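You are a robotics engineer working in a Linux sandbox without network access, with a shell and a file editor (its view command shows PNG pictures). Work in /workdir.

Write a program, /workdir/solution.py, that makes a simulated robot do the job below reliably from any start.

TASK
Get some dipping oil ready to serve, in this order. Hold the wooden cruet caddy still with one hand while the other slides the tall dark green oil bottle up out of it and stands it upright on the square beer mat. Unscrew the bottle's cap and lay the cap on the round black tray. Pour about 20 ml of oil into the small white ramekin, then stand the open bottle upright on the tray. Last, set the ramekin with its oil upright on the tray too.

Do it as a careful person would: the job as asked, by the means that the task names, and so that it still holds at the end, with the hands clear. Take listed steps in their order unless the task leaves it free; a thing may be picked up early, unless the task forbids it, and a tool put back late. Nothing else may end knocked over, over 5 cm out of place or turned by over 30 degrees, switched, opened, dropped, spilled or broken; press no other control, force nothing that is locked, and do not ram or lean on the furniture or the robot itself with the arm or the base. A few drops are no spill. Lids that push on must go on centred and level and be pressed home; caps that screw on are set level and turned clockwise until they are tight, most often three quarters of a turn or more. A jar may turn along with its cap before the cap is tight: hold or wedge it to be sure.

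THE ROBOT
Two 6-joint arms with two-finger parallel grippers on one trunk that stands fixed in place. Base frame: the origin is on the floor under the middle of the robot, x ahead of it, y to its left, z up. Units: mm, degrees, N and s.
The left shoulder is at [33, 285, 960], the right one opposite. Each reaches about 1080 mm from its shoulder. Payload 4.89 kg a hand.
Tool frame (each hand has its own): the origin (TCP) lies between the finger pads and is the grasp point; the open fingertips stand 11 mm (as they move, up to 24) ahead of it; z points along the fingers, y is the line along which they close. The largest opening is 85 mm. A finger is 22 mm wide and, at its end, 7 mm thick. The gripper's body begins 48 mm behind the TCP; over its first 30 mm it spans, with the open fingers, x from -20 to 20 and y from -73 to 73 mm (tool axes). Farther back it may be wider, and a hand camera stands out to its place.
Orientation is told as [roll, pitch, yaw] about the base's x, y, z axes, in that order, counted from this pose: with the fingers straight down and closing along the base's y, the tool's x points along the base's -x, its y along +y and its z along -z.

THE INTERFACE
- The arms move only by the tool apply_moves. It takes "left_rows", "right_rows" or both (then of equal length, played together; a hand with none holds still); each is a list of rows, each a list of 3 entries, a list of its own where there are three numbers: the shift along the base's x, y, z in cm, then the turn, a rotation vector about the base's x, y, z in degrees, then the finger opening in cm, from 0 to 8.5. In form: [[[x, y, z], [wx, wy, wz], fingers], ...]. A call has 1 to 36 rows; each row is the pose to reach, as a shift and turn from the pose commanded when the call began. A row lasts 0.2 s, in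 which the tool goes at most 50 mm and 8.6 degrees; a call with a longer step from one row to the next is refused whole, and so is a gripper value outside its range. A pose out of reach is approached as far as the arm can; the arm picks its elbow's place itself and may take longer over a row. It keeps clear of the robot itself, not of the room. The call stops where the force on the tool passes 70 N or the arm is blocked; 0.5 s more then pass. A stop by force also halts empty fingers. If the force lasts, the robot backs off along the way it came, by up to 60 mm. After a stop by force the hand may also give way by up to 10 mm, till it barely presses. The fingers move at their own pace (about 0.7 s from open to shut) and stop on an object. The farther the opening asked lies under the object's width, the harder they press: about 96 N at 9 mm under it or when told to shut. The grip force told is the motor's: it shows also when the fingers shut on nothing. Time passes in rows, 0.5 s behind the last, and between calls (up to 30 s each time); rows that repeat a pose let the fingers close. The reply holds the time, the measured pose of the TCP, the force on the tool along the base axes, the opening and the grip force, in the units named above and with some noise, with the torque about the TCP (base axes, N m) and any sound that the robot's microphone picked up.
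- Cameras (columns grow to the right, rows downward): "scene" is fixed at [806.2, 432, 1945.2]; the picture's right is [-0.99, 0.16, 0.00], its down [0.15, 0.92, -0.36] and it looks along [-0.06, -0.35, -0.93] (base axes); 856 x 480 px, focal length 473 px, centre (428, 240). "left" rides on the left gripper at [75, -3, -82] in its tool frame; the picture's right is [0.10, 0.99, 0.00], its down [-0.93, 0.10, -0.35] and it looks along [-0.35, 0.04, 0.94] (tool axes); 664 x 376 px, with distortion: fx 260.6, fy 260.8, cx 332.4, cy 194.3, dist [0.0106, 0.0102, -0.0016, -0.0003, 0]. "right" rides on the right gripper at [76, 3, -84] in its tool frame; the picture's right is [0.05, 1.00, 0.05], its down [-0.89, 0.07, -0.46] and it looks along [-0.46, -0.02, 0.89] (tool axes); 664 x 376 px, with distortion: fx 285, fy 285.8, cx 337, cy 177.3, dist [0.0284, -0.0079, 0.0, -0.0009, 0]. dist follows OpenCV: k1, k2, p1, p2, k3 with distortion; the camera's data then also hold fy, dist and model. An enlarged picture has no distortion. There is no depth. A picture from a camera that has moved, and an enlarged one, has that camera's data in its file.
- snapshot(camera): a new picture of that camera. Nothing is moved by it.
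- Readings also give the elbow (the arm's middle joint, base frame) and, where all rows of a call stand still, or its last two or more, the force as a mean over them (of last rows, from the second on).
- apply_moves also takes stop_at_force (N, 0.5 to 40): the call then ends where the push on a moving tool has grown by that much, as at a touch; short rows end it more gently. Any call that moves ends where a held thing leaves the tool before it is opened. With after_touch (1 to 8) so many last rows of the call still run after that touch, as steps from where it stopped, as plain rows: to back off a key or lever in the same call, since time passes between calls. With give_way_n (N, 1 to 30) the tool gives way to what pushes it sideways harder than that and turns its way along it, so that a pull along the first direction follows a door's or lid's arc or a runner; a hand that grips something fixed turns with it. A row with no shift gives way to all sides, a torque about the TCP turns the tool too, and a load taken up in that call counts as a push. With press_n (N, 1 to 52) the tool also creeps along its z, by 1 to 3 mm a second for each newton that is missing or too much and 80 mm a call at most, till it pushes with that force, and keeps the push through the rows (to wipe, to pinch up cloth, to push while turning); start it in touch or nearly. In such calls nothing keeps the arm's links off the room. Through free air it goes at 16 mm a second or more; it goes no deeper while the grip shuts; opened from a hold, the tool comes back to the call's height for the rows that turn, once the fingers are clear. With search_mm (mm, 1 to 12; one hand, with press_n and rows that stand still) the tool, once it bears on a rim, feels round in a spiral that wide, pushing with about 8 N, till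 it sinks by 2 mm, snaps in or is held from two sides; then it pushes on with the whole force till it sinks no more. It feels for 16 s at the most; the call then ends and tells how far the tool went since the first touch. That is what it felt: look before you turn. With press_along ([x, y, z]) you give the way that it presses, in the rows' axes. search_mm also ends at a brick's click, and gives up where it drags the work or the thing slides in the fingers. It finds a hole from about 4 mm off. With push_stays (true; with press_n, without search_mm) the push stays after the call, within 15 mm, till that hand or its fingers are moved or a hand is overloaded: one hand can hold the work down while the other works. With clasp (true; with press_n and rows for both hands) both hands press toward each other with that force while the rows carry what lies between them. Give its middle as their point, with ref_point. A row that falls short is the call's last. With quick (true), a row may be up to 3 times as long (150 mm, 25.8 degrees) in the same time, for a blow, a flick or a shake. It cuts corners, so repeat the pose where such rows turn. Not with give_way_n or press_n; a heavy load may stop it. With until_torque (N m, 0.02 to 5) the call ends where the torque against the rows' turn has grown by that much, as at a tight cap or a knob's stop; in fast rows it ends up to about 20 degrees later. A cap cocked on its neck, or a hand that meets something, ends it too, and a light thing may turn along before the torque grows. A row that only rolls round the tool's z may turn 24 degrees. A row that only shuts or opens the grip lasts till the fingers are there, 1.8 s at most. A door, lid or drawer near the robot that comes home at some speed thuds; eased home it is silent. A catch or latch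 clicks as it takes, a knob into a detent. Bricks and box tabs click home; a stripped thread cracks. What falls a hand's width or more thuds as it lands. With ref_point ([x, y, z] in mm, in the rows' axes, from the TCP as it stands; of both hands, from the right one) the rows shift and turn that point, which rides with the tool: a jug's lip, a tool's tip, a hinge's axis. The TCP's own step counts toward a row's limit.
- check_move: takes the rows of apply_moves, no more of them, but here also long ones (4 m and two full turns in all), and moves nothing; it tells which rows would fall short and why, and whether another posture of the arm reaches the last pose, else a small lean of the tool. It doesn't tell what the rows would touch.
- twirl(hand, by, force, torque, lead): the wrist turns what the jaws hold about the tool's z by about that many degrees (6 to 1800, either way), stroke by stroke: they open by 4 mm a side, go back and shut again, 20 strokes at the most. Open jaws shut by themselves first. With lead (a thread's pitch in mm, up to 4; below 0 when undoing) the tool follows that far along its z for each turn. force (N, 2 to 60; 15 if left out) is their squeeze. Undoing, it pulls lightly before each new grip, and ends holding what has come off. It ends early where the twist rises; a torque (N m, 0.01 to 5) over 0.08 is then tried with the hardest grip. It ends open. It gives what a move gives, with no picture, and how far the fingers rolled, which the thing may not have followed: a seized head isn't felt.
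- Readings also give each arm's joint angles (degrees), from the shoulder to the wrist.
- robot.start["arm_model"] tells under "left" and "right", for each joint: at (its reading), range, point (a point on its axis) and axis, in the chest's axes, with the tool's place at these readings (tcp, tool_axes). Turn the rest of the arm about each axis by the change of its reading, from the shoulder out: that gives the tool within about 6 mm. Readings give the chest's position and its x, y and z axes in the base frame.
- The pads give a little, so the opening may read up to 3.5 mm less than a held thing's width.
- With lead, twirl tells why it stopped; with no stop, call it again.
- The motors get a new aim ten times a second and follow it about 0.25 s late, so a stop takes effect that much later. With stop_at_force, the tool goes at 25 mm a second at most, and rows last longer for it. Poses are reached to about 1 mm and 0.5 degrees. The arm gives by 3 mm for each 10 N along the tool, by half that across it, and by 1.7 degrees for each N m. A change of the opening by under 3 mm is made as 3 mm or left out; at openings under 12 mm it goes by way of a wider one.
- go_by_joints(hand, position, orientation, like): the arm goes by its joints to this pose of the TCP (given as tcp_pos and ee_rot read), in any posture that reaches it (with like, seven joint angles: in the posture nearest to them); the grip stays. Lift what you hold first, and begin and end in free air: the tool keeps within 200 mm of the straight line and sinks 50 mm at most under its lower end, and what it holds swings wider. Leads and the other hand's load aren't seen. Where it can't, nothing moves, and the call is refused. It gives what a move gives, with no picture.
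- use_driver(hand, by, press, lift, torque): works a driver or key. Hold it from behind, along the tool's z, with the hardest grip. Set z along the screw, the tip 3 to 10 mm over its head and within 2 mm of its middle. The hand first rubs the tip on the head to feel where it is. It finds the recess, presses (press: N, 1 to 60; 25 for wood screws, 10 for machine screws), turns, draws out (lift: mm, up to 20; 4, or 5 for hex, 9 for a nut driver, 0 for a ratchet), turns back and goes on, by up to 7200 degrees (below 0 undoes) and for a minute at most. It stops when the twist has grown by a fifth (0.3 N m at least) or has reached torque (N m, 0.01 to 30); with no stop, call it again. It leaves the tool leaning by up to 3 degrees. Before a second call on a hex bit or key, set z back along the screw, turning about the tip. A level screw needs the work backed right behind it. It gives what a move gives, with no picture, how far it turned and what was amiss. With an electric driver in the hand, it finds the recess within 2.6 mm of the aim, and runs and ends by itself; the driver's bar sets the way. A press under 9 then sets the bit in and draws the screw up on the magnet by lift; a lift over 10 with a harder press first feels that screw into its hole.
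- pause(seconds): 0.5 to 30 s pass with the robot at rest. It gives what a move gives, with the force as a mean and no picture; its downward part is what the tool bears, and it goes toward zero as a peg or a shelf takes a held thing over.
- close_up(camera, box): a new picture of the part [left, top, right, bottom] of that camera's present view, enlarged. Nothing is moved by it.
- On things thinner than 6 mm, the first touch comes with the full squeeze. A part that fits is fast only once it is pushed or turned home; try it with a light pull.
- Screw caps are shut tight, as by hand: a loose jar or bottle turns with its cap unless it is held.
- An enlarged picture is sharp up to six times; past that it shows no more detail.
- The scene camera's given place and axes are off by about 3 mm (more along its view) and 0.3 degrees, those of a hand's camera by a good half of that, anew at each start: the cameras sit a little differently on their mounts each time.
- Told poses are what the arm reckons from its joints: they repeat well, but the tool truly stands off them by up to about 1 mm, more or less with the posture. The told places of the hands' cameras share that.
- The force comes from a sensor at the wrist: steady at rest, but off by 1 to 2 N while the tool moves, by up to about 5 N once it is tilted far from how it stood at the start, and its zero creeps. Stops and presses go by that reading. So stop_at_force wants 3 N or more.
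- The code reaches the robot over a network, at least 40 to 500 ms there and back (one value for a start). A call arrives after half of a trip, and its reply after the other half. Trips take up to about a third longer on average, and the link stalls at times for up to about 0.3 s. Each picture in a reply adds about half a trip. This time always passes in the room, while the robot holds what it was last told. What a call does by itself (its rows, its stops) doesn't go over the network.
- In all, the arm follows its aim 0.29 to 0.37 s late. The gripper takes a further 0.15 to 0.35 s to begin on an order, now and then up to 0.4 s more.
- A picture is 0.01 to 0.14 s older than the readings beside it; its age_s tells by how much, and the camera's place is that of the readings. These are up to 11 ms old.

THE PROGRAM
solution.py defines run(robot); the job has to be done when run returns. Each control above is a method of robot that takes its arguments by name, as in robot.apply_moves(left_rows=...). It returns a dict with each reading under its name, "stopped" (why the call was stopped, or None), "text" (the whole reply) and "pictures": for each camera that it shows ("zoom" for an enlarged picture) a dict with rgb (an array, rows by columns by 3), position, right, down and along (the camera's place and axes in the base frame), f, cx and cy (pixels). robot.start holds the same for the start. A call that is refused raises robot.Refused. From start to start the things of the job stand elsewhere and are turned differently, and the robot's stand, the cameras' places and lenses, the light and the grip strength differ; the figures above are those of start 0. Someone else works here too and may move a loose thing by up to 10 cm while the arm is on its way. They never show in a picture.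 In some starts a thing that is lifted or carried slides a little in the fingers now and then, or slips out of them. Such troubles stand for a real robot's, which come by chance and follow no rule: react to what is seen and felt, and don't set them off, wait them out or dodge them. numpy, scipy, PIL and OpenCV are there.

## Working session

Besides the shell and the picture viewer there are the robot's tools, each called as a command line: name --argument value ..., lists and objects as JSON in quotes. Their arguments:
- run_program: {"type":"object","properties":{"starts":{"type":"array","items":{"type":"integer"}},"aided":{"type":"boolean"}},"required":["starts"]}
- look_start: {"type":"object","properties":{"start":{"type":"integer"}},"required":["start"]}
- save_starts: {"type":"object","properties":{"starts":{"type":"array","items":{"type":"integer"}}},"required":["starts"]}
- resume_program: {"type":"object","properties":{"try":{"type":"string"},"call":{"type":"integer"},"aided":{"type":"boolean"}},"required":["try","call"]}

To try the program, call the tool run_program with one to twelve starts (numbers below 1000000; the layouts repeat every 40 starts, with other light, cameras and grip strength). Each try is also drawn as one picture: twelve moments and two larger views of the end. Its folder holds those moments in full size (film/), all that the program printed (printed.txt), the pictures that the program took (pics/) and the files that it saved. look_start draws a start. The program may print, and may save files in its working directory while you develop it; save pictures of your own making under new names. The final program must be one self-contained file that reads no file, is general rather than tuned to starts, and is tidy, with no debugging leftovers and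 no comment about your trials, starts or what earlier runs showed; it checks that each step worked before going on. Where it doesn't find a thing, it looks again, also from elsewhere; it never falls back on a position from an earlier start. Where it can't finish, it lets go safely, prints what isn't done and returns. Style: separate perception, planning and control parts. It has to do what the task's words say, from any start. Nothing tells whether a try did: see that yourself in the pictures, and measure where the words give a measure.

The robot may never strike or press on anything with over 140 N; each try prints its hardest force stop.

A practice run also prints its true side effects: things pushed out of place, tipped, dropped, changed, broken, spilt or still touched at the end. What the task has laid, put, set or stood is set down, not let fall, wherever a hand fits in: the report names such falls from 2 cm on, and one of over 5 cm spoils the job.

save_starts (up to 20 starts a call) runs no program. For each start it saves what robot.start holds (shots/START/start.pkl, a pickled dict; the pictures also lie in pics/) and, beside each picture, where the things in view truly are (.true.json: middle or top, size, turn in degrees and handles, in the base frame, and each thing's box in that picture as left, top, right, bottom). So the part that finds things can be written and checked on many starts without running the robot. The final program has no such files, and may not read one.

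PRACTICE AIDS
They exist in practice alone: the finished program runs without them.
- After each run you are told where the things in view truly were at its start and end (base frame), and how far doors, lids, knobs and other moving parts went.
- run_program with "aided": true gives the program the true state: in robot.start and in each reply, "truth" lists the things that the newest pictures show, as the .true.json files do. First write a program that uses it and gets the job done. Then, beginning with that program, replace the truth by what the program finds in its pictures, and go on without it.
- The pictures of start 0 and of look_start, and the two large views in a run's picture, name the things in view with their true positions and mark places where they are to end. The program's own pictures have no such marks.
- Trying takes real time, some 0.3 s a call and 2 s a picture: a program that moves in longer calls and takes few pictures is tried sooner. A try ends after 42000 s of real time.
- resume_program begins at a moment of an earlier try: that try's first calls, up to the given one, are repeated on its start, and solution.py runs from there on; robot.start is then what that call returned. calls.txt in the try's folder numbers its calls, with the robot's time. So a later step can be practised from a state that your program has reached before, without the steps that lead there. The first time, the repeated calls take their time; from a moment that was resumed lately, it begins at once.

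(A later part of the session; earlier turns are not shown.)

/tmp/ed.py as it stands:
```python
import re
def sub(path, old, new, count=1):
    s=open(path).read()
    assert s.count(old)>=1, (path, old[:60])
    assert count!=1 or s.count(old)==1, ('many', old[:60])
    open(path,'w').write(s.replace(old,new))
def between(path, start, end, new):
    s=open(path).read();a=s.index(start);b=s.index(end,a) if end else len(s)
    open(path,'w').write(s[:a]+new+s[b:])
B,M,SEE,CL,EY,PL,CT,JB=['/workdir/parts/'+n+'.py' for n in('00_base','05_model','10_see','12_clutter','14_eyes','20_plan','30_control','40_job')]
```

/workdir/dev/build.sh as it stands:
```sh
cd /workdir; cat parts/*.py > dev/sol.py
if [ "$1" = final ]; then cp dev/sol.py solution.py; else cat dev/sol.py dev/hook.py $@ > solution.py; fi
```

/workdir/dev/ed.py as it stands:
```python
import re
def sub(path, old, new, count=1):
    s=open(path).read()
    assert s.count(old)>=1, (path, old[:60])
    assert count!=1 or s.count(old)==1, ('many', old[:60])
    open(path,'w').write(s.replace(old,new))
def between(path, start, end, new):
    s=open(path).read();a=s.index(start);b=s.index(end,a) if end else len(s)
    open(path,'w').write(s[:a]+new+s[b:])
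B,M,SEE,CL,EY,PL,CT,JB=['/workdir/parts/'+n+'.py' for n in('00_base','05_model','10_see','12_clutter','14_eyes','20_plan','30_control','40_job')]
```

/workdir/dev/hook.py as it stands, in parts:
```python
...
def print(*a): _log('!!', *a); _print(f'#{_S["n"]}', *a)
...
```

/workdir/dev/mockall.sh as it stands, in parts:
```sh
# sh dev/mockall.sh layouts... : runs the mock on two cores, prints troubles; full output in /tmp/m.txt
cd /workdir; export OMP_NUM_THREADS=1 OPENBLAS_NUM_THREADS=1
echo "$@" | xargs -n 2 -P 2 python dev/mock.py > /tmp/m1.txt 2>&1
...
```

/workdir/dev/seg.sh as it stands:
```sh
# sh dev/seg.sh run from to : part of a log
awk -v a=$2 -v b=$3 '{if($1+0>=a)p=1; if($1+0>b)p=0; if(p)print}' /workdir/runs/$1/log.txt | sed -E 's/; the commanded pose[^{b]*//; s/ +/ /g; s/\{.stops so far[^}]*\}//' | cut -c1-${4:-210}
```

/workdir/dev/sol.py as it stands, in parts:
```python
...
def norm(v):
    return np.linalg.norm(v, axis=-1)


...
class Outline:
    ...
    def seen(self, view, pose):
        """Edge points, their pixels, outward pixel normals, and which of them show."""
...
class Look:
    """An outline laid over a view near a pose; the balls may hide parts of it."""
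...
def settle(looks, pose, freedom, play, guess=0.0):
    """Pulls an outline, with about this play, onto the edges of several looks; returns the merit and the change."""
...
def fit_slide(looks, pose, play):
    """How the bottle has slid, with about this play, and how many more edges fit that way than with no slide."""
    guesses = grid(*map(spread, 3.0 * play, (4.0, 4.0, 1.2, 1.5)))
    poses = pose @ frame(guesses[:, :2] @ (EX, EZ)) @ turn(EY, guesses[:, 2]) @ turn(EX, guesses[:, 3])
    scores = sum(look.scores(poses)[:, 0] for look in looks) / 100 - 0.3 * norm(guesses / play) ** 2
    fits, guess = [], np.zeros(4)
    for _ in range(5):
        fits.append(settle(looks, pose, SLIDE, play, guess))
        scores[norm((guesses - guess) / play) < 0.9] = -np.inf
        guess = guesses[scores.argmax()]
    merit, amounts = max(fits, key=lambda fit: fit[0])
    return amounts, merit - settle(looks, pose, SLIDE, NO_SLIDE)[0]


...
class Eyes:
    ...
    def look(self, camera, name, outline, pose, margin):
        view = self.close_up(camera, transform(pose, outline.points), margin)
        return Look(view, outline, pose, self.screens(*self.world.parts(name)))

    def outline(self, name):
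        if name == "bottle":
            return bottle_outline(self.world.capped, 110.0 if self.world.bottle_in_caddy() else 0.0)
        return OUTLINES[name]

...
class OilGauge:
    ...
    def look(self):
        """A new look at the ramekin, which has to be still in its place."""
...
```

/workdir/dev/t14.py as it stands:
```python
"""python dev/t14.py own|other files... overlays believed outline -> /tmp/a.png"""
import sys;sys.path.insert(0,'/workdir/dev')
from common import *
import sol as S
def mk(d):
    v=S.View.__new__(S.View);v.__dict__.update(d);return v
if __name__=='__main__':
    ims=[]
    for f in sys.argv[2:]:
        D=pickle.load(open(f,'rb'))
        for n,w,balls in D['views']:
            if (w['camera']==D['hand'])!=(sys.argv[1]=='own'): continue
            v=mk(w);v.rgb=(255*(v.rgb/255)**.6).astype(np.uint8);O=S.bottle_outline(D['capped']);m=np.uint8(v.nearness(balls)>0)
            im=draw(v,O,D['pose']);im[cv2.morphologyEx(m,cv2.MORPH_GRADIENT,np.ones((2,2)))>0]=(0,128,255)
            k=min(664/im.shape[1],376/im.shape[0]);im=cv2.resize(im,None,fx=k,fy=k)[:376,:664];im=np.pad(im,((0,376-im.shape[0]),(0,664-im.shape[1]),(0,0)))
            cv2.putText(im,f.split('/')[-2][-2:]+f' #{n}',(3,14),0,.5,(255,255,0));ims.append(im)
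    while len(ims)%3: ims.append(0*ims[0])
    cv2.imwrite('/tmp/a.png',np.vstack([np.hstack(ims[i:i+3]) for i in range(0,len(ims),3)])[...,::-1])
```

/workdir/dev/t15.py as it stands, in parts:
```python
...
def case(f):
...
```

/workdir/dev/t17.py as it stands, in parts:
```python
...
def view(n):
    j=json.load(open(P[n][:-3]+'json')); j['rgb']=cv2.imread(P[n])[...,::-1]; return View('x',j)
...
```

run_program --starts '[161,162,165,166,167]' --aided true

```text
start 161: the program ran to its end; ended at 477 s after 339 calls; force stops 0; side effects: none; picture: runs/032_start161/film.png
truly, at the start (base frame, mm): cruet caddy middle [1033.0, -6.0, 945.0], turned 76.0 degrees; tall oil bottle middle [1022.0, -34.0, 917.0], turned 64.0 degrees; beer mat middle [889.0, -210.0, 753.0], turned -170.0 degrees; round tray middle [807.0, 302.0, 765.0], turned 107.0 degrees; ramekin middle [726.0, -242.0, 775.0], turned 74.0 degrees
truly, at the end (base frame, mm): cruet caddy middle [1033.0, -6.0, 945.0], turned 76.0 degrees; tall oil bottle middle [766.0, 188.0, 913.0], turned 4.0 degrees; beer mat middle [889.0, -210.0, 753.0], turned -170.0 degrees; round tray middle [807.0, 302.0, 765.0], turned 107.0 degrees; ramekin middle [758.0, 303.0, 780.0], turned 18.0 degrees
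truly, parts that move: menu left panel turns from 172 (shut) to 0 (open) degrees: 41 at the start, 41 to 41 on the way, 41 at the end; menu right panel turns from 172 (shut) to 0 (open) degrees: 43 at the start, 43 to 43 on the way, 43 at the end
#41 FALSIFIED mat bottle [ 80.1 -55.2   0. ]
#66 FALSIFIED bottle take [77.2 14.1  0. ]
#102 FALSIFIED tray cap [90.2  3.5  0. ]
#123 FALSIFIED ramekin pour [ 50.9 -26.7   0. ]
#133 Trying to pour the oil: the bottle has slid in the fingers, or the ramekin has been moved
#258 FALSIFIED tray bottle [ -2.9 -63.1   0. ]
#315 FALSIFIED tray ramekin [ 34.4 -56.1   0. ]
#339 Done, with about 20 ml of oil in the ramekin.

start 162: the program ran to its end; ended at 523 s after 363 calls; force stops 0; side effects: none; picture: runs/032_start162/film.png
truly, at the start (base frame, mm): cruet caddy middle [943.0, 56.0, 928.0], turned 110.0 degrees; tall oil bottle middle [949.0, 12.0, 900.0], turned -59.0 degrees; beer mat middle [954.0, -306.0, 737.0], turned 167.0 degrees; round tray middle [808.0, 413.0, 748.0], turned -85.0 degrees; ramekin middle [698.0, -228.0, 759.0], turned -99.0 degrees
truly, at the end (base frame, mm): cruet caddy middle [943.0, 55.0, 928.0], turned 110.0 degrees; tall oil bottle middle [728.0, 369.0, 896.0], turned -69.0 degrees; beer mat middle [954.0, -306.0, 737.0], turned 167.0 degrees; round tray middle [808.0, 413.0, 748.0], turned -85.0 degrees; ramekin middle [812.0, 439.0, 763.0], turned 168.0 degrees
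truly, parts that move: menu left panel turns from 172 (shut) to 0 (open) degrees: 41 at the start, 41 to 41 on the way, 41 at the end; menu right panel turns from 172 (shut) to 0 (open) degrees: 43 at the start, 43 to 43 on the way, 43 at the end
#20 FALSIFIED caddy take [-15.4 -82.6   0. ]
#42 FALSIFIED mat bottle [-18.8  92.1   0. ]
#106 FALSIFIED tray cap [ -8.2 -68.7   0. ]
#190 slid [-5.4  5.2  0.3  0. ] 23
#247 slid [-0.3 -7.8  0.7  0. ] 19
#275 FALSIFIED tray bottle [ 17.4 -56.2   0. ]
#324 FALSIFIED ramekin take [ 50.3 -55.7   0. ]
#337 FALSIFIED tray ramekin [ 50.8 -67.    0. ]
#363 Done, with about 20 ml of oil in the ramekin.

start 165: the program ran to its end; ended at 648 s after 385 calls; force stops 0; side effects: none; picture: runs/032_start165/film.png
truly, at the start (base frame, mm): cruet caddy middle [1021.0, -64.0, 934.0], turned -19.0 degrees; tall oil bottle middle [987.0, -38.0, 906.0], turned -106.0 degrees; beer mat middle [858.0, -210.0, 742.0], turned -34.0 degrees; round tray middle [799.0, 355.0, 753.0], turned 123.0 degrees; ramekin middle [857.0, -369.0, 765.0], turned 55.0 degrees
truly, at the end (base frame, mm): cruet caddy middle [1026.0, -64.0, 934.0], turned -17.0 degrees; tall oil bottle middle [836.0, 254.0, 902.0], turned -65.0 degrees; beer mat middle [858.0, -210.0, 742.0], turned -34.0 degrees; round tray middle [799.0, 355.0, 753.0], turned 123.0 degrees; ramekin middle [721.0, 310.0, 768.0], turned 124.0 degrees
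truly, parts that move: menu right panel turns from 172 (shut) to 0 (open) degrees: 43 at the start, 43 to 43 on the way, 43 at the end; menu left panel turns from 172 (shut) to 0 (open) degrees: 41 at the start, 41 to 41 on the way, 41 at the end
#41 FALSIFIED mat bottle [-50.6  68.6   0. ]
#53 Trying to stand the bottle on the beer mat: the bottle is not on the mat
#57 FALSIFIED bottle take [ 15.3 -65.1   0. ]
#121 FALSIFIED tray cap [ 95.6 -10.    0. ]
#144 FALSIFIED ramekin pour [ 73.6 -15.7   0. ]
#156 Trying to pour the oil: the bottle has slid in the fingers, or the ramekin has been moved
#278 FALSIFIED tray bottle [ 62.3 -57.6   0. ]
#327 FALSIFIED ramekin take [-60.2 -19.6   0. ]
#338 Trying to set the ramekin on the tray: the ramekin slipped out of the right hand
#361 FALSIFIED tray ramekin [ 76.5 -10.3   0. ]
#385 Done, with about 20 ml of oil in the ramekin.

start 166: the program ran to its end; ended at 501 s after 364 calls; force stops 0; side effects: none; picture: runs/032_start166/film.png
truly, at the start (base frame, mm): cruet caddy middle [818.0, -5.0, 928.0], turned -113.0 degrees; tall oil bottle middle [840.0, 28.0, 900.0], turned 161.0 degrees; beer mat middle [1018.0, -222.0, 737.0], turned -52.0 degrees; round tray middle [861.0, 348.0, 747.0], turned -86.0 degrees; ramekin middle [802.0, -227.0, 759.0], turned -97.0 degrees; lid middle [840.0, 28.0, 1049.0], turned 161.0 degrees
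truly, at the end (base frame, mm): cruet caddy middle [818.0, -5.0, 928.0], turned -113.0 degrees; tall oil bottle middle [741.0, 327.0, 896.0], turned 115.0 degrees; beer mat middle [1018.0, -222.0, 737.0], turned -52.0 degrees; round tray middle [861.0, 348.0, 747.0], turned -86.0 degrees; ramekin middle [896.0, 326.0, 763.0], turned -129.0 degrees
truly, parts that move: menu left panel turns from 172 (shut) to 0 (open) degrees: 41 at the start, 41 to 41 on the way, 41 at the end; menu right panel turns from 172 (shut) to 0 (open) degrees: 43 at the start, 43 to 43 on the way, 43 at the end
#42 FALSIFIED mat bottle [-31.9  59.    0. ]
#114 FALSIFIED tray cap [63.   1.6  0. ]
#137 FALSIFIED ramekin pour [ 92.8 -32.6   0. ]
#151 Trying to pour the oil: the bottle has slid in the fingers, or the ramekin has been moved
#325 FALSIFIED ramekin take [  3.5 -72.9   0. ]
#338 FALSIFIED tray ramekin [ 75.2 -55.    0. ]
#364 Done, with about 21 ml of oil in the ramekin.

start 167: the program ran to its end; ended at 729 s after 457 calls; force stops 0; side effects: none; picture: runs/032_start167/film.png
truly, at the start (base frame, mm): cruet caddy middle [951.0, 21.0, 934.0], turned 7.0 degrees; tall oil bottle middle [921.0, 23.0, 906.0], turned -89.0 degrees; beer mat middle [696.0, -52.0, 742.0], turned 160.0 degrees; round tray middle [775.0, 330.0, 753.0], turned -169.0 degrees; ramekin middle [689.0, -264.0, 764.0], turned -139.0 degrees
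truly, at the end (base frame, mm): cruet caddy middle [951.0, 21.0, 934.0], turned 7.0 degrees; tall oil bottle middle [689.0, 283.0, 902.0], turned -55.0 degrees; beer mat middle [696.0, -52.0, 742.0], turned 160.0 degrees; round tray middle [775.0, 330.0, 753.0], turned -169.0 degrees; ramekin middle [810.0, 339.0, 768.0], turned -139.0 degrees
truly, parts that move: menu right panel turns from 172 (shut) to 0 (open) degrees: 43 at the start, 43 to 43 on the way, 43 at the end; menu left panel turns from 172 (shut) to 0 (open) degrees: 41 at the start, 41 to 41 on the way, 41 at the end
#32 FALSIFIED caddy take [-72.7  21.9   0. ]
#57 FALSIFIED mat bottle [-14.4  61.8   0. ]
#76 FALSIFIED bottle take [-41.2 -70.9   0. ]
#124 FALSIFIED ramekin pour [81.5 47.6  0. ]
#131 Trying to pour the oil: the bottle has slid in the fingers, or the ramekin has been moved
#159 slid [ -1.5 -17.4   1.8  -0. ] 18
#160 Trying to pour the oil: the bottle has slid so far that it has to be gripped anew
#197 slid [  3.2 -18.2   1.2  -0. ] 22
#198 Trying to pour the oil: the bottle has slid so far that it has to be gripped anew
#235 slid [  1.4 -18.1   1.2  -0. ] 33
#236 Trying to pour the oil: the bottle has slid so far that it has to be gripped anew
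#368 FALSIFIED tray bottle [  4.8 -61.1   0. ]
#418 FALSIFIED ramekin take [19.6 63.   0. ]
#431 FALSIFIED tray ramekin [ -5.7 -74.3   0. ]
#457 Done, with about 21 ml of oil in the ramekin.
```

```bash
cd /workdir && sh dev/seg.sh 032_start167 146 162 | cut -c1-190; echo; sh dev/seg.sh 032_start162 186 192 | cut -c1-190;  sh dev/seg.sh 032_start162 243 250 | cut -c1-190; echo; sh dev/seg.sh 031_start162 205 212 | cut -c1-190; echo; sh dev/seg.sh 032_start165 335 345 | cut -c1-190; ls runs/03[12]*/*.pkl; cat dev/t15.py
```

```text
146 240.3 r carry 6 [ 646.2 -282.3 917.6] F [ 0.4 -0.7 -7.9] M [0.01, -0.17, 0.1] w 52.0 bottle off [ 0.5 -0.4 -1.3] tilt 31.0/31
 slide r l#147 r#148 [-1.1 2.7 0.4 0. ] 1.38 
149 244.3 r carry 6 [ 630.9 -382.7 885.6] F [ 0.2 0.1 -7.8] M [-0.07, -0.18, 0.0] w 52.0 bottle off [-0.7 -0.8 -1.8] tilt 40.2/40
 slide r l#150 r#151 [-1.2 7.6 0.6 0. ] 6.58 
152 250.8 l travel 18 [ 714.6 -200.9 888.1] F [-0.5 0.3 0.5] M [-0.03, -0.03, 0.09] w 85.2 
153 253.3 r lean 8 [ 676.3 -437.1 859.8] F [ 0.1 0.3 -7.4] M [-0.07, -0.14, 0.0] w 52.0 bottle off [-0.1 -1.1 -1.7] tilt 60.0/60
 see ramekin l#154:1.00/1.00 s#155:0.94/0.54 2 [ 690.5 -262.8 741.6] err [1.5 1.2 0.6] sd [1.8 2. 2. ]
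 oil #156 0.0
157 255.3 r lean 1 [ 677.8 -434.1 861.4] F [-0.1 -0.2 -7.4] M [-0.04, -0.17, 0.04] w 52.0 bottle off [-0.6 -0.4 -1.9] tilt 59.8/60
 slide r l#158 r#159 [ -1.5 -17.4 1.8 -0. ] 17.87 SLID
!! slid [ -1.5 -17.4 1.8 -0. ] 18
160 259.9 r lean 8 [ 631.8 -364.8 899.7] F [ 0.3 0.1 -8.1] M [-0.08, -0.22, -0.01] w 52.0 bottle off [ 0.7 -0.1 -18.5] tilt 40.2/39
!! Trying to pour the oil: the bottle has slid so far that it has to be gripped anew
 slide r l#161 r#162 [ 0.7 -1.2 -0.7 -0. ] 1.19 

187 291.9 r dose 17 [ 771.5 -408.8 823.9] F [-0.2 1.5 -8.2] M [-0.07, -0.28, -0.21] w 53.6 bottle off [1.3 0.7 1.8] tilt 79.1/79
 oil #188 0.0
 dash 86.00 x3 -> 0.0
 slide r l#189 r#190 [-5.4 5.2 0.3 0. ] 23.45 SLID
!! slid [-5.4 5.2 0.3 0. ] 23
191 294.9 r lean 1 [ 776.6 -411.4 819.6] F [ 0. 1.2 -8.3] M [-0.04, -0.29, -0.16] w 53.6 bottle off [-4.3 -0.2 6.6] tilt 79.1/79
192 299.0 r dose 17 [ 776.3 -411.3 819.7] F [ 0.1 0.2 -7.8] M [0.05, -0.22, -0.06] w 53.6 bottle off [-4.2 0.9 6.6] tilt 79.2/79
 oil #193 0.0
 dash 86.10 x3 -> 0.0
 slide r l#194 r#195 [-0.4 1.7 -0.3 0. ] 0.42 
244 374.7 r dose 15 [ 793.5 -406.9 806. ] F [-0.7 -0.3 -7.7] M [0.06, -0.29, 0.01] w 53.6 bottle off [-4.2 -0.3 7.2] tilt 86.4/86
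 oil #245 14.3
 dash 93.23 x1 -> 14.3
 slide r l#246 r#247 [-0.3 -7.8 0.7 0. ] 18.73 SLID
!! slid [-0.3 -7.8 0.7 0. ] 19
248 377.6 r lean 1 [ 785.6 -402.1 807.6] F [-0.1 -0.3 -7.3] M [0.04, -0.2, 0.0] w 53.6 bottle off [-4.4 0.5 -1.4] tilt 85.3/85
249 381.4 r dose 15 [ 785.6 -402.1 808.1] F [-0.4 0.9 -8.1] M [-0.04, -0.31, -0.14] w 53.6 bottle off [-3.7 -0.5 -0.9] tilt 85.4/85
 oil #250 18.4
 dash 92.39 x1 -> 18.4
 slide r l#251 r#252 [ 0.1 -1.5 0.5 0. ] -2.91 

206 341.4 r dose 15 [ 793.9 -406.6 805.6] F [ 0.4 0.4 -7.8] M [0.0, -0.2, -0.09] w 53.6 bottle off [-4.5 0.3 7.3] tilt 86.1/86
 oil #207 13.1
 dash 93.34 x1 -> 13.1
 slide r l#208 r#209 [ -1.5 -16.2 -0.7 0. ] 18.87 SLID
!! slid [ -1.5 -16.2 -0.7 0. ] 19
210 344.2 r lean 1 [ 786.9 -391.2 808.8] F [ 0.1 0.5 -7.2] M [-0.02, -0.18, -0.1] w 53.6 bottle off [-6.4 0.5 -9.4] tilt 84.9/85
211 347.9 r dose 15 [ 786.5 -390.9 808.9] F [-0.1 0.5 -7.7] M [-0.02, -0.23, -0.12] w 53.6 bottle off [-6.5 0.5 -9. ] tilt 85.0/85
 oil #212 16.9
 dash 91.84 x1 -> 16.9
 slide r l#213 r#214 [-0.7 -1.2 -0.1 0. ] 4.16 

336 577.1 r reach_in 11 [ 834.2 -406.3 787.5] F [-1.2 -0.6 -1.4] M [-0.02, -0.35, 0.04] w 32.4 
337 579.1 r set_fingers 2 [ 834.1 -406.3 788. ] F [-1.8 -0.8 -0.3] M [0.11, -0.35, 0.17] w 9.4 
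338 580.7 r lift 4 [ 833.5 -406.2 823.1] F [-1.1 -1.2 -1.5] M [0.04, -0.33, 0.09] w 0.0 stopped in row 4 (right hand): the held thing left the tool
!! Trying to set the ramekin on the tray: the ramekin slipped out of the right hand
339 582.7 r set_fingers 2 [ 833.5 -406.4 823.1] F [-1.1 -1. -1.9] M [0.01, -0.38, 0.07] w 32.0 
340 584.5 r release 4 [ 799.6 -394. 857.4] F [-0.5 -1.2 -1.6] M [0.03, -0.29, 0.06] w 32.0 
 see ramekin r#341:0.89/1.00 l#342:1.00/1.00 2 [ 855.4 -370.1 741.6] err [ 2.4 -1.1 -0.4] sd [1.7 1.6 1.6]
343 589.3 r travel 14 [ 500. -393. 1221.1] F [-1.2 -0.5 -0.3] M [0.08, -0.27, -0.04] w 32.0 
344 591.5 r set_fingers 2 [ 500.1 -392.9 1221.7] F [-1.9 -0.2 -0.6] M [0.05, -0.38, -0.08] w 85.3 
 see tray r#345:0.73/0.93 s#346:1.00/1.00 2 [800. 353. 741.9] err [ 1. -2. 0.4] sd [2.9 2.9 3.3]
 see bottle l#347:0.82/0.78 r#348:0.96/0.43 2 [839.2 255.4 746.3] err [2.2 0.4 0.8] sd [2.5 2. 3.2]
 see cap l#349:0.92/1.00 r#350:0.86/1.00 2 [857.4 380.2 743.9] err [ 2.4 1.2 -1.1] sd [2.4 2.2 2.4]
 see ramekin r#351:0.97/1.00 l#352:1.00/1.00 2 [ 855.2 -369.8 741.3] err [ 2.2 -0.8 -0.7] sd [2.1 2. 2.1]
runs/031_start162/slide040.pkl
runs/031_start162/slide128.pkl
runs/031_start162/slide136.pkl
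runs/031_start162/slide164.pkl
runs/031_start162/slide172.pkl
runs/031_start162/slide189.pkl
runs/031_start162/slide197.pkl
runs/031_start162/slide201.pkl
runs/031_start162/slide209.pkl
runs/031_start162/slide241.pkl
runs/031_start162/slide247.pkl
runs/031_start162/slide261.pkl
runs/031_start163/slide097.pkl
runs/031_start163/slide163.pkl
runs/031_start163/slide167.pkl
runs/031_start163/slide171.pkl
runs/031_start163/slide175.pkl
runs/031_start163/slide179.pkl
runs/031_start163/slide183.pkl
runs/031_start163/slide191.pkl
runs/031_start163/slide227.pkl
runs/031_start165/slide102.pkl
runs/031_start165/slide269.pkl
runs/031_start165/slide272.pkl
runs/031_start165/slide275.pkl
runs/031_start165/slide278.pkl
runs/031_start165/slide283.pkl
runs/031_start166/slide076.pkl
runs/031_start166/slide139.pkl
runs/031_start166/slide155.pkl
runs/031_start166/slide159.pkl
runs/031_start166/slide163.pkl
runs/031_start166/slide167.pkl
runs/031_start166/slide175.pkl
runs/031_start166/slide187.pkl
runs/031_start166/slide199.pkl
runs/031_start166/slide215.pkl
runs/031_start166/slide243.pkl
runs/031_start166/slide268.pkl
runs/031_start166/slide271.pkl
runs/032_start161/slide089.pkl
runs/032_start161/slide129.pkl
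runs/032_start161/slide132.pkl
runs/032_start161/slide135.pkl
runs/032_start161/slide139.pkl
runs/032_start161/slide143.pkl
runs/032_start161/slide171.pkl
runs/032_start161/slide175.pkl
runs/032_start161/slide179.pkl
runs/032_start161/slide183.pkl
runs/032_start161/slide191.pkl
runs/032_start161/slide287.pkl
runs/032_start162/slide048.pkl
runs/032_start162/slide170.pkl
runs/032_start162/slide190.pkl
runs/032_start162/slide211.pkl
runs/032_start162/slide231.pkl
runs/032_start162/slide235.pkl
runs/032_start162/slide239.pkl
runs/032_start162/slide247.pkl
runs/032_start162/slide268.pkl
runs/032_start162/slide279.pkl
runs/032_start162/slide282.pkl
runs/032_start162/slide288.pkl
runs/032_start162/slide291.pkl
runs/032_start162/slide302.pkl
runs/032_start162/slide307.pkl
runs/032_start165/slide119.pkl
runs/032_start165/slide291.pkl
runs/032_start165/slide294.pkl
runs/032_start165/slide297.pkl
runs/032_start165/slide300.pkl
runs/032_start165/slide305.pkl
runs/032_start167/slide159.pkl
runs/032_start167/slide189.pkl
runs/032_start167/slide197.pkl
runs/032_start167/slide235.pkl
runs/032_start167/slide285.pkl
runs/032_start167/slide289.pkl
runs/032_start167/slide293.pkl
runs/032_start167/slide297.pkl
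runs/032_start167/slide301.pkl
runs/032_start167/slide305.pkl
runs/032_start167/slide309.pkl
runs/032_start167/slide313.pkl
runs/032_start167/slide317.pkl
runs/032_start167/slide321.pkl
runs/032_start167/slide325.pkl
runs/032_start167/slide329.pkl
runs/032_start167/slide337.pkl
runs/032_start167/slide341.pkl
runs/032_start167/slide345.pkl
runs/032_start167/slide349.pkl
runs/032_start167/slide353.pkl
runs/032_start167/slide357.pkl
runs/032_start167/slide361.pkl
runs/032_start167/slide366.pkl
runs/032_start167/slide381.pkl
runs/032_start167/slide390.pkl
"""offline check of fit_slide against truth: python dev/t15.py files"""
import sys,time,re;sys.path.insert(0,'/workdir/dev')
from t14 import *
np.set_printoptions(linewidth=250,precision=1,suppress=True,sign=' ',floatmode='fixed')
def case(f):
    D=pickle.load(open(f,'rb'));h=S.origin(D['grip'])[2];P=D['pose']@S.frame(h*S.EZ);n=int(f[-7:-4])
    w=[float(m[2]) for l in open(f[:-12]+'log.txt') for m in [re.match(r'(\d+) \S+ %s .* w (\S+)'%D['hand'][0],l)] if m and int(m[1])<n][-1]
    h=max(h,np.interp(w,(21,49),(231,177),right=0));O=S.bottle_outline(D['capped'],D.get('lowest',0)).about(h*S.EZ)
    L=[S.Look(mk(w),O,P,b) for n,w,b in D['views']]
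    def err(a):
        Q=S.nudge(P,'xzYX',a)@S.frame(-h*S.EZ);c=S.transform(S.inverse(Q),np.array([D['truth']['centre']]))[0]-(0,0,156.5)
        return np.r_[c[::2],S.angle_between(Q[:3,2],S.EZ)-D['truth']['tilt']]
    return S.TAPER_SLIDE if 23.5<w<49 else S.BODY_SLIDE,L,P,err
if __name__=='__main__':
  R=[]
  for f in sys.argv[1:]:
    play,L,P,err=case(f)
    if not L: continue
    a,g=S.fit_slide(L,P,play);e=err(a);e0=err([0,0,0]);sz=lambda e:S.norm(e*(1,1,4))
    if play is S.TAPER_SLIDE: print(f,a,g,e)
    R.append((g,f[-15:-4].replace('/slide','#'),sz(e0),sz(e)))
  print(' '.join('%s:%.0f(%.0f>%.0f)'%(n,g,a,b) for g,n,a,b in sorted(R)[::-1] if g>13 or a>12),len(R))
```

```bash
cd /workdir && cat dev/t14.py; cat dev/common.py; ls runs/*/slide*.pkl | wc -l; ls runs/*/slide*.pkl | cut -d/ -f2 | uniq -c | tr '\n' ' '; du -sh runs; df -h . | tail -1
```

```text
"""python dev/t14.py own|other files... overlays believed outline -> /tmp/a.png"""
import sys;sys.path.insert(0,'/workdir/dev')
from common import *
import sol as S
def mk(d):
    v=S.View.__new__(S.View);v.__dict__.update(d);return v
if __name__=='__main__':
    ims=[]
    for f in sys.argv[2:]:
        D=pickle.load(open(f,'rb'))
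        for n,w,balls in D['views']:
            if (w['camera']==D['hand'])!=(sys.argv[1]=='own'): continue
            v=mk(w);v.rgb=(255*(v.rgb/255)**.6).astype(np.uint8);O=S.bottle_outline(D['capped']);m=np.uint8(v.nearness(balls)>0)
            im=draw(v,O,D['pose']);im[cv2.morphologyEx(m,cv2.MORPH_GRADIENT,np.ones((2,2)))>0]=(0,128,255)
            k=min(664/im.shape[1],376/im.shape[0]);im=cv2.resize(im,None,fx=k,fy=k)[:376,:664];im=np.pad(im,((0,376-im.shape[0]),(0,664-im.shape[1]),(0,0)))
            cv2.putText(im,f.split('/')[-2][-2:]+f' #{n}',(3,14),0,.5,(255,255,0));ims.append(im)
    while len(ims)%3: ims.append(0*ims[0])
    cv2.imwrite('/tmp/a.png',np.vstack([np.hstack(ims[i:i+3]) for i in range(0,len(ims),3)])[...,::-1])
import json,pickle,numpy as np,cv2
def load(s):
    d=pickle.load(open(f'/workdir/shots/{s}/start.pkl','rb'))
    T={}
    for c in ('left','right','scene'):
        for o in json.load(open(f'/workdir/shots/{s}/pics/000_{c}.true.json'))['things']: T[o['name']]=o
    return d,T
def proj(p,X):
    X=np.asarray(X,float)-p['position']
    z=X@p['along']; return np.stack([p['cx']+p['f']*(X@p['right'])/z,p['cy']+p.get('fy',p['f'])*(X@p['down'])/z],-1)
def ortho(p,z,x0=450,x1=1400,y0=-650,y1=950,res=4):
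    xs=np.arange(x1,x0,-res);ys=np.arange(y1,y0,-res)
    X,Y=np.meshgrid(xs,ys,indexing='ij')
    uv=proj(p,np.stack([X,Y,np.full(X.shape,z)],-1)).astype(np.float32)
    return cv2.remap(p['rgb'],uv[...,0],uv[...,1],cv2.INTER_LINEAR)
def projd(p,X):
    X=np.asarray(X,float)-np.asarray(p['position'])
    z=X@np.asarray(p['along']);x=X@np.asarray(p['right'])/z;y=X@np.asarray(p['down'])/z
    if 'dist' in p:
        k1,k2,p1,p2,k3=p['dist'];r2=x*x+y*y;g=1+k1*r2+k2*r2**2+k3*r2**3
        x,y=x*g+2*p1*x*y+p2*(r2+2*x*x),y*g+p1*(r2+2*y*y)+2*p2*x*y
    return np.stack([p['cx']+p['f']*x,p['cy']+p.get('fy',p['f'])*y],-1)
def pic(path):
    p={k:(np.array(v) if isinstance(v,list) else v) for k,v in json.load(open(path+'.json')).items()}
    p['rgb']=cv2.imread(path+'.png')[...,::-1].copy();return p
def plane(p,o,ex,ey,xr,yr,res=0.5,grid=20,gain=1.0):
    xs=np.arange(xr[0],xr[1],res);ys=np.arange(yr[1],yr[0],-res)
    X,Y=np.meshgrid(xs,ys)
    uv=projd(p,np.asarray(o)+X[...,None]*np.asarray(ex)+Y[...,None]*np.asarray(ey)).astype(np.float32)
    im=cv2.remap(p['rgb'],uv[...,0],uv[...,1],cv2.INTER_CUBIC)
    im=(255*(im/255.)**(1/gain)).astype(np.uint8)
    if grid:
        o2=im.copy()
        for x in range(int(np.ceil(xr[0]/grid))*grid,int(xr[1]),grid):
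            u=int((x-xr[0])/res);cv2.line(o2,(u,0),(u,9999),(0,255,255),1);cv2.putText(im,str(x),(u,10),0,0.35,(0,255,255),1)
        for y in range(int(np.ceil(yr[0]/grid))*grid,int(yr[1]),grid):
            v=int((yr[1]-y)/res);cv2.line(o2,(0,v),(9999,v),(0,255,255),1);cv2.putText(im,str(y),(0,v),0,0.35,(0,255,255),1)
        im=cv2.addWeighted(im,0.8,o2,0.2,0)
    return im
def save(n,ims):
    h=max(i.shape[0] for i in ims)
    cv2.imwrite(n,np.hstack([np.pad(i,((0,h-i.shape[0]),(0,0),(0,0))) for i in ims])[...,::-1])
NAMES={'caddy':'cruet caddy','mat':'beer mat','tray':'round tray','ramekin':'ramekin','bottle':'tall oil bottle'}
def tpose(S,o): return S.upright([*o['centre'][:2],o['foot_top_z'][0]],o['yaw'])
def draw(view,outline,pose,im=None,k=1):
    im=cv2.resize(view.rgb,None,fx=k,fy=k,interpolation=cv2.INTER_CUBIC) if im is None else im
    _,uv,n,sh=outline.seen(view,pose)
    for a,b in zip((uv[sh]+.5)*k-.5,n[sh]): cv2.line(im,tuple(a.round().astype(int)),tuple((a+3*b).round().astype(int)),(0,255,0),1)
    return im
260
      2 015_start54      25 015_start73      30 015_start76       6 016_start100       3 016_start44       7 016_start54       1 016_start81       2 016_start82       1 016_start85       8 016_start88       4 016_start96       1 016_start97       7 016_start99       6 017_start100       4 017_start21       8 017_start23       1 017_start29       1 019_start25       2 022_start25       1 026_start129       1 026_start130       5 026_start156      11 030_start130      13 030_start83      11 030_start94      12 031_start162       9 031_start163       6 031_start165      13 031_start166      12 032_start161      15 032_start162       6 032_start165      26 032_start167 4.3G	runs
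/dev/vda        252G  6.1G   76G   8% /
```

```bash
cd /workdir && cat > dev/t16.py <<'EOF'
"""python dev/t16.py pkl : both fits drawn, found green, missed red, hidden blue"""
import sys;sys.path.insert(0,'/workdir/dev')
from t15 import *
def settle2(looks, pose, play, guess):
    rec=[];T=S.Look.tally
    def t(s,p,o=0.): r=T(s,p,o);rec.append((s,p,o,r));return r
    S.Look.tally=t;m,a=S.settle(looks,pose,S.SLIDE,play,guess);S.Look.tally=T
    return m,a,rec
rows=[]
for f in sys.argv[1:]:
    play,L,P,err=case(f);a,g=S.fit_slide(L,P,play)
    for pl,gu in((S.NO_SLIDE,0.),(play,a)):
        m,b,rec=settle2(L,P,pl,gu);ims=[]
        print(m,b,[(r[0].view.camera,r[2],r[3][1].sum(),r[3][2].sum(),round(r[0].scale,1)) for r in rec])
        for s,p,o,(sh,vis,fo) in rec:
            v=s.view;k=min(900/v.size[0],500/v.size[1]);im=cv2.resize((255*(v.rgb/255)**.6).astype(np.uint8),None,fx=k,fy=k)
            uv=(s.outline.seen(v,p)[1]+o*s.scale+.5)*k-.5
            for q,x,y,z in zip(uv,sh,vis,fo):
                if x and np.abs(q).max()<3000: cv2.circle(im,tuple(q.round().astype(int)),2,(0,255,0) if z else (255,0,0) if y else (0,80,255),-1)
            im=im[:500,:900];ims.append(np.pad(im,((0,500-im.shape[0]),(0,900-im.shape[1]),(0,0))))
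        rows.append(np.hstack(ims+[0*ims[0]]*(2-len(ims))))
cv2.imwrite('/tmp/a.png',np.vstack(rows)[...,::-1])
EOF
python dev/t16.py runs/032_start167/slide235.pkl
```

```text
15.106511172943678 [ 0.0  0.0  0.0  0.0] [('left', array([ 1.6,  0.6]), np.int64(57), np.int64(19), np.float64(1.5)), ('right', array([ 1.1, -0.0]), np.int64(21), np.int64(20), np.float64(2.1))]
45.91455580584467 [  1.3 -17.7   1.3  -0.0] [('left', array([ 1.7, -0.1]), np.int64(78), np.int64(56), np.float64(1.5)), ('right', array([ 1.2, -0.0]), np.int64(22), np.int64(21), np.float64(2.1))]
```

View /tmp/a.png

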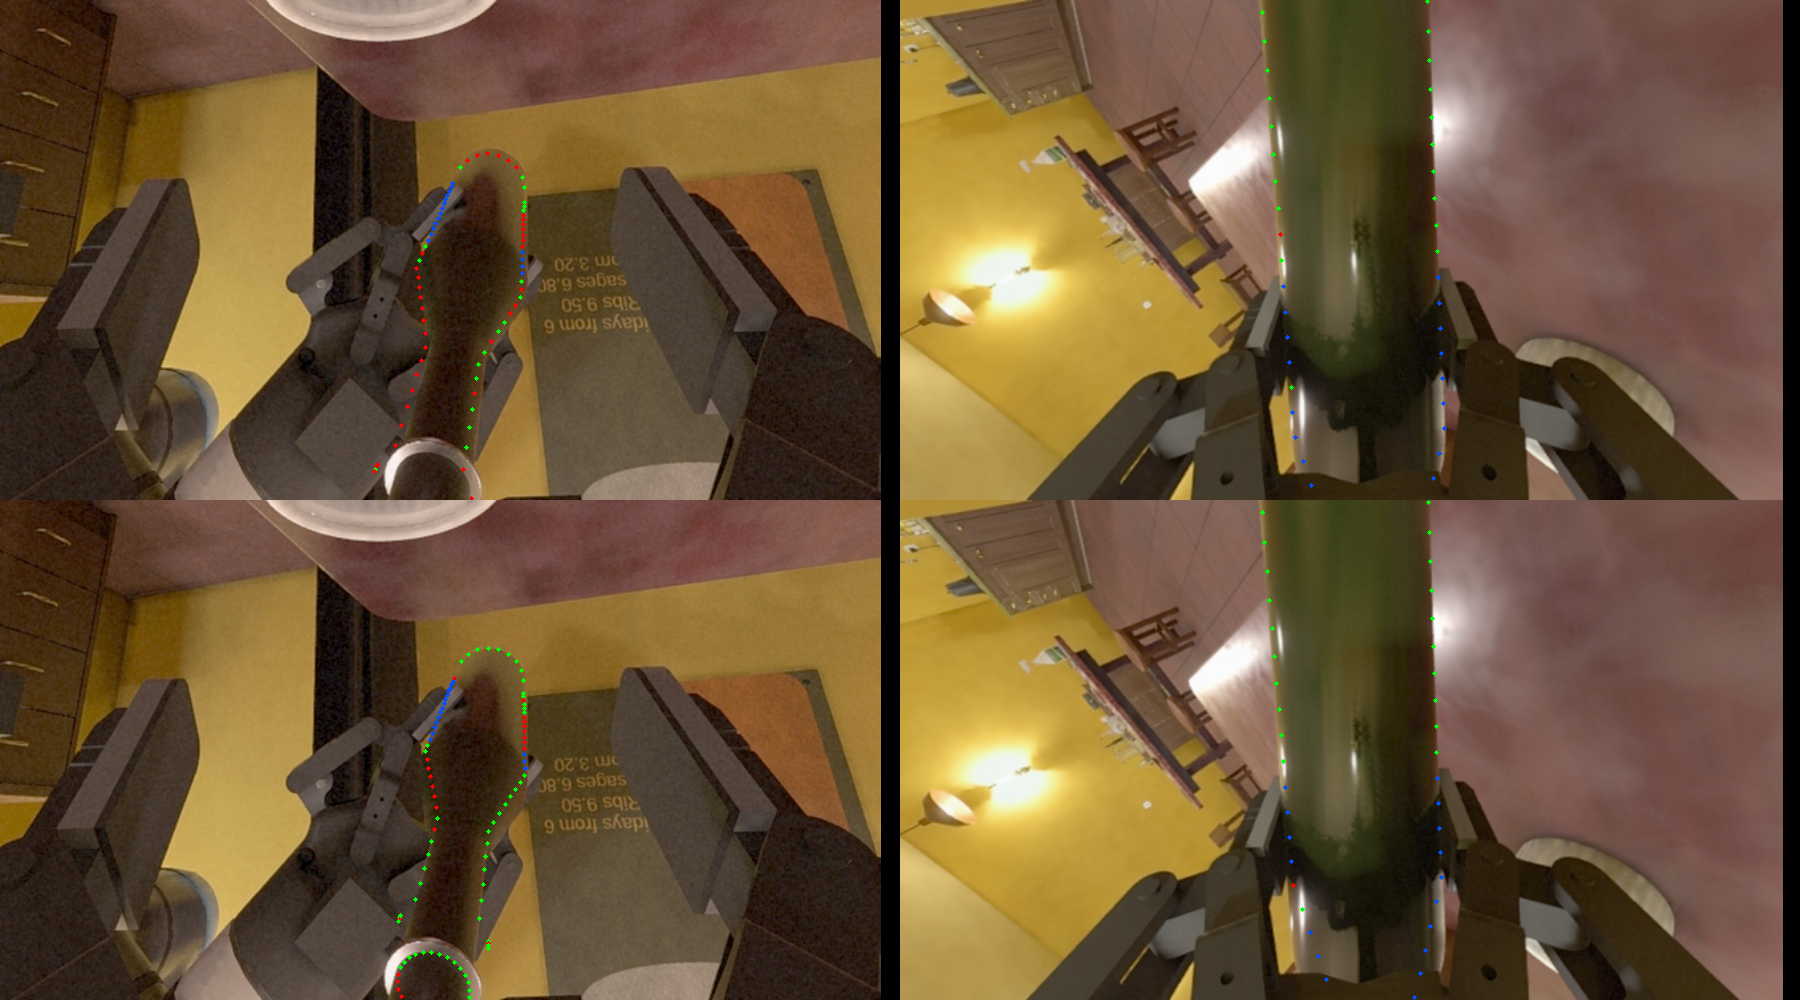

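```bash
cd /workdir && cat > dev/t17.py <<'EOF'
"""all saved slide cases: distribution of gains for cases with and without a true slide"""
import sys,glob;sys.path.insert(0,'/workdir/dev')
import os;os.environ['OMP_NUM_THREADS']=os.environ['OPENBLAS_NUM_THREADS']='1'
from t15 import *
from multiprocessing import Pool
cv2.setNumThreads(1)
sz=lambda e:S.norm(e*(1,1,4))
def one(f):
    try: play,L,P,err=case(f)
    except Exception as e: return None
    if not L: return None
    a,g=S.fit_slide(L,P,play);return g,f[5:-4].replace('/slide','#').replace('_start','.'),sz(err([0,0,0])),sz(err(a)),a
if __name__=='__main__':
    fs=sorted(f for p in sys.argv[1:] or [''] for f in glob.glob(f'runs/{p}*/slide*.pkl'))
    R=sorted(filter(None,Pool(2).map(one,fs,4)),key=lambda r:-r[0]);pickle.dump(R,open('/tmp/t17.pkl','wb'))
    sh=lambda R:' '.join('%s:%.0f(%.0f>%.0f)'%(n,g,a,b) for g,n,a,b,_ in R)
    print('TRUE',sh(r for r in R if r[2]>9));print('NONE',sh(r for r in R if r[2]<=9 and r[0]>9))
    print(len(R),np.percentile([r[0] for r in R if r[2]<=9],(50,90,99)))
EOF
time python dev/t17.py
```

```text
Still running in the background as job /tmp/bash_jobs.1000/b71a1e0dbc5e (pid 12056).
```

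```bash
cd /workdir && top -b -n1 | head -12; ls -la /tmp/t17.pkl
```

```text
top - 09:12:58 up 22:26,  0 users,  load average: 0.00, 0.20, 0.27
Tasks: 84 total, 1 running, 83 sleep, 0 d-sleep, 0 stopped, 0 zombie
%Cpu(s):  0.0 us,  2.4 sy,  0.0 ni, 97.6 id,  0.0 wa,  0.0 hi,  0.0 si,  0.0 st 
MiB Mem :   3984.7 total,   3374.7 free,    668.6 used,    130.8 buff/cache     
MiB Swap:      0.0 total,      0.0 free,      0.0 used.   3316.2 avail Mem 

  PID USER      PR  NI    VIRT    RES    SHR S  %CPU  %MEM     TIME+ COMMAND
  442 root      20   0   23484  15752   3484 S   5.0   0.4   9:38.00 python3.13
    1 root      10 -10   67496  14824  10196 S   0.0   0.4   4:07.00 process_a+
    2 root      20   0       0      0      0 S   0.0   0.0   0:00.01 kthreadd
    3 root      20   0       0      0      0 S   0.0   0.0   0:00.00 pool_work+
    4 root       0 -20       0      0      0 I   0.0   0.0   0:00.00 kworker/R+ls: cannot access '/tmp/t17.pkl': No such file or directory
```

```bash
cd /workdir && J=/tmp/bash_jobs.1000/b71a1e0dbc5e; cat $J/stderr | tail -5; ps aux | grep t17 | head; kill -- -$(cat $J/pid) 2>/dev/null; ls -la runs/*/slide*.pkl | sort -k5 -n | tail -2; /usr/bin/time -v python dev/t15.py runs/030_start130/slide*.pkl 2>&1 | grep -E "Maximum res|Elapsed|#"
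```

```text
agent    12103  0.0  0.0   4320  2688 ?        S    09:20   0:00 grep t17
-rw-r--r-- 1 agent agent 1585362 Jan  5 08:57 runs/032_start162/slide279.pkl
-rw-r--r-- 1 agent agent 1585362 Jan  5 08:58 runs/032_start162/slide282.pkl
```

```bash
cd /workdir && cat > /tmp/mem.py <<'EOF'
import sys,resource,glob,time;sys.path.insert(0,'/workdir/dev')
from t15 import *
play,L,P,err=case('runs/032_start167/slide235.pkl')
for p in (S.BODY_SLIDE,S.TAPER_SLIDE):
    t=time.time();S.fit_slide(L,P,p);print(resource.getrusage(0).ru_maxrss//1024,'MB',round(time.time()-t,1),'s')
EOF
python /tmp/mem.py
python - <<'EOF'
import sys; sys.path.insert(0, '/workdir/dev')
from ed import *
sub(SEE, '''    scores = sum(look.scores(poses)[:, 0] for look in looks) / 100 - 0.3 * norm(guesses / play) ** 2
''', '''    votes = [sum(look.scores(batch)[:, 0] for look in looks) for batch in np.array_split(poses, 1 + len(poses) // 500)]
    scores = np.concatenate(votes) / 100 - 0.3 * norm(guesses / play) ** 2
''')
EOF
sh dev/build.sh; python /tmp/mem.py; time timeout 500 python dev/t17.py
```

```text
432 MB 1.4 s
2689 MB 10.3 s
120 MB 1.2 s
131 MB 7.0 s
TRUE 030.130#062:68(40>4) 015.76#185:68(16>1) 030.83#079:65(63>9) 015.76#172:54(10>0) 030.83#140:54(21>8) 031.162#247:52(11>6) 015.76#210:51(12>1) 030.83#239:51(10>1) 015.76#168:50(10>1) 030.83#074:49(81>5) 026.130#059:48(39>7) 030.94#133:46(30>3) 016.54#102:44(15>3) 030.83#234:43(16>2) 015.76#160:43(10>1) 030.94#071:42(43>13) 015.76#156:42(10>2) 030.130#116:42(55>10) 015.76#164:41(10>1) 017.21#112:41(11>2) 016.100#101:39(15>9) 015.73#086:38(9>3) 017.23#125:36(11>4) 017.23#121:36(11>5) 016.99#040:36(14>5) 015.76#152:35(10>2) 016.96#176:33(10>1) 016.100#110:33(17>12) 016.44#102:32(10>3) 030.83#082:32(11>5) 016.44#179:32(11>3) 030.94#309:32(132>6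) 015.76#148:29(10>2) 017.23#113:28(11>5) 015.76#176:26(10>1) 017.21#099:26(14>2) 016.99#034:26(31>4) 017.100#034:25(25>4) 016.44#039:24(17>4) 015.54#033:24(44>5) 015.73#044:23(17>2) 030.130#162:22(18>6) 016.100#038:21(9>2) 030.83#148:19(12>8) 016.54#032:18(16>16) 026.129#227:17(15>2) 015.54#039:17(67>21) 016.100#169:16(14>7) 016.88#112:15(26>16) 017.23#093:15(11>11) 030.83#145:14(12>7) 031.162#241:14(12>9) 030.94#068:13(43>14) 017.23#105:12(11>4) 017.23#109:12(11>6) 016.88#122:12(35>8) 016.82#112:12(13>8) 016.54#038:12(16>4) 017.23#117:11(11>5) 030.130#280:11(13>10) 016.99#169:10(21>34) 015.76#135:9(10>8) 016.88#107:9(9>21) 030.130#288:9(12>11) 015.76#063:9(10>3) 016.100#139:8(13>6) 016.54#170:7(12>5) 016.99#146:6(10>6) 015.73#049:5(11>5) 016.88#127:1(10>5) 016.88#103:-2(10>12) 016.99#186:-4(33>38) 016.88#117:-11(17>36)
NONE 030.130#299:62(9>5) 032.167#357:41(4>1) 032.167#337:40(5>2) 032.167#317:39(4>1) 031.165#275:37(6>3) 032.167#189:35(5>6) 031.165#278:35(6>3) 032.162#307:35(6>7) 032.167#325:33(3>1) 032.167#235:33(3>20) 032.167#321:31(3>2) 032.167#313:30(5>1) 030.94#095:29(7>6) 032.167#309:29(5>2) 032.162#288:28(5>4) 019.25#039:27(4>3) 016.54#115:26(6>8) 031.166#139:26(2>6) 030.94#141:25(7>3) 032.167#301:25(3>1) 030.130#159:24(7>5) 030.83#326:24(5>1) 032.162#190:23(2>8) 031.163#167:23(2>2) 031.162#172:23(3>9) 032.167#297:23(3>2) 031.165#272:23(6>2) 032.167#197:22(5>19) 032.162#239:22(8>6) 015.73#199:22(4>2) 031.165#283:22(6>3) 030.130#293:21(9>11) 032.167#361:21(4>2) 031.165#269:21(5>3) 032.162#268:21(4>6) 032.167#345:21(3>1) 032.162#291:21(6>6) 032.165#300:20(6>2) 032.167#285:20(3>4) 032.165#294:20(6>3) 031.166#199:20(6>6) 031.166#155:20(6>5) 015.73#215:19(9>4) 032.161#191:19(3>0) 032.162#231:19(9>6) 031.162#209:19(9>11) 030.83#222:19(1>3) 032.162#247:19(8>5) 032.167#341:18(4>1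) 032.162#170:18(2>4) 026.156#219:18(2>3) 030.94#112:18(3>5) 017.21#064:18(5>2) 032.167#159:18(2>20) 032.161#129:18(3>2) 026.156#211:18(2>3) 032.161#171:17(3>3) 030.94#138:17(4>3) 017.23#057:17(4>3) 032.167#293:17(4>2) 031.166#159:17(6>5) 032.167#329:17(4>1) 031.166#076:17(3>4) 032.161#135:17(3>1) 016.82#099:16(6>13) 032.167#289:16(3>3) 031.166#163:16(6>5) 031.163#171:16(2>3) 031.166#243:16(5>7) 032.162#282:16(4>25) 030.130#121:16(7>8) 031.166#271:16(5>3) 032.161#132:16(3>2) 031.163#097:16(2>5) 030.83#117:15(3>8) 032.167#366:15(4>4) 032.165#291:15(6>4) 015.73#137:15(3>4) 031.165#102:15(3>2) 031.162#128:14(3>6) 032.161#175:14(4>2) 031.162#164:14(2>8) 032.167#349:14(4>1) 026.156#207:14(1>2) 032.161#179:14(3>5) 032.165#305:14(6>3) 031.166#268:14(6>3) 022.25#039:14(6>9) 031.162#189:13(8>9) 017.100#202:13(3>3) 031.163#179:13(2>3) 031.162#201:13(8>9) 032.162#302:13(6>5) 031.162#261:13(6>5) 032.162#048:13(2>5) 032.161#139:13(3>2) 015.73#207:13(5>2) 031.162#197:13(9>8) 031.163#227:13(2>3) 031.163#163:13(3>2) 032.167#305:13(3>2) 032.167#381:13(4>2) 015.73#218:13(5>3) 030.83#106:13(3>6) 030.94#248:13(2>5) 032.161#089:13(2>2) 031.166#175:12(6>7) 017.21#104:12(1>2) 032.162#279:12(4>6) 026.156#215:12(2>2) 032.165#119:12(4>4) 031.162#040:12(1>4) 032.165#297:12(6>3) 026.156#203:12(1>4) 032.167#390:12(4>1) 031.166#215:12(6>7) 031.166#167:12(6>7) 032.161#143:12(4>2) 032.162#211:12(8>11) 031.166#187:12(5>7) 015.73#195:12(4>2) 032.162#235:12(8>4) 032.167#353:12(4>1) 031.163#183:11(3>2) 031.163#175:11(2>3) 030.83#323:11(5>2) 030.130#155:11(8>10) 032.161#183:11(3>3) 031.163#191:11(3>5) 031.162#136:11(2>18) 032.161#287:11(4>1) 016.97#125:11(6>1) 015.73#203:11(5>2) 015.73#167:10(4>6) 017.100#118:10(3>6) 017.100#166:10(3>10) 017.100#150:10(4>4) 015.73#159:10(5>9) 017.100#170:9(4>13)
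260 [ 13.4  24.7  39.9]
real	2m28.554s
user	4m51.288s
sys	0m1.959s
```

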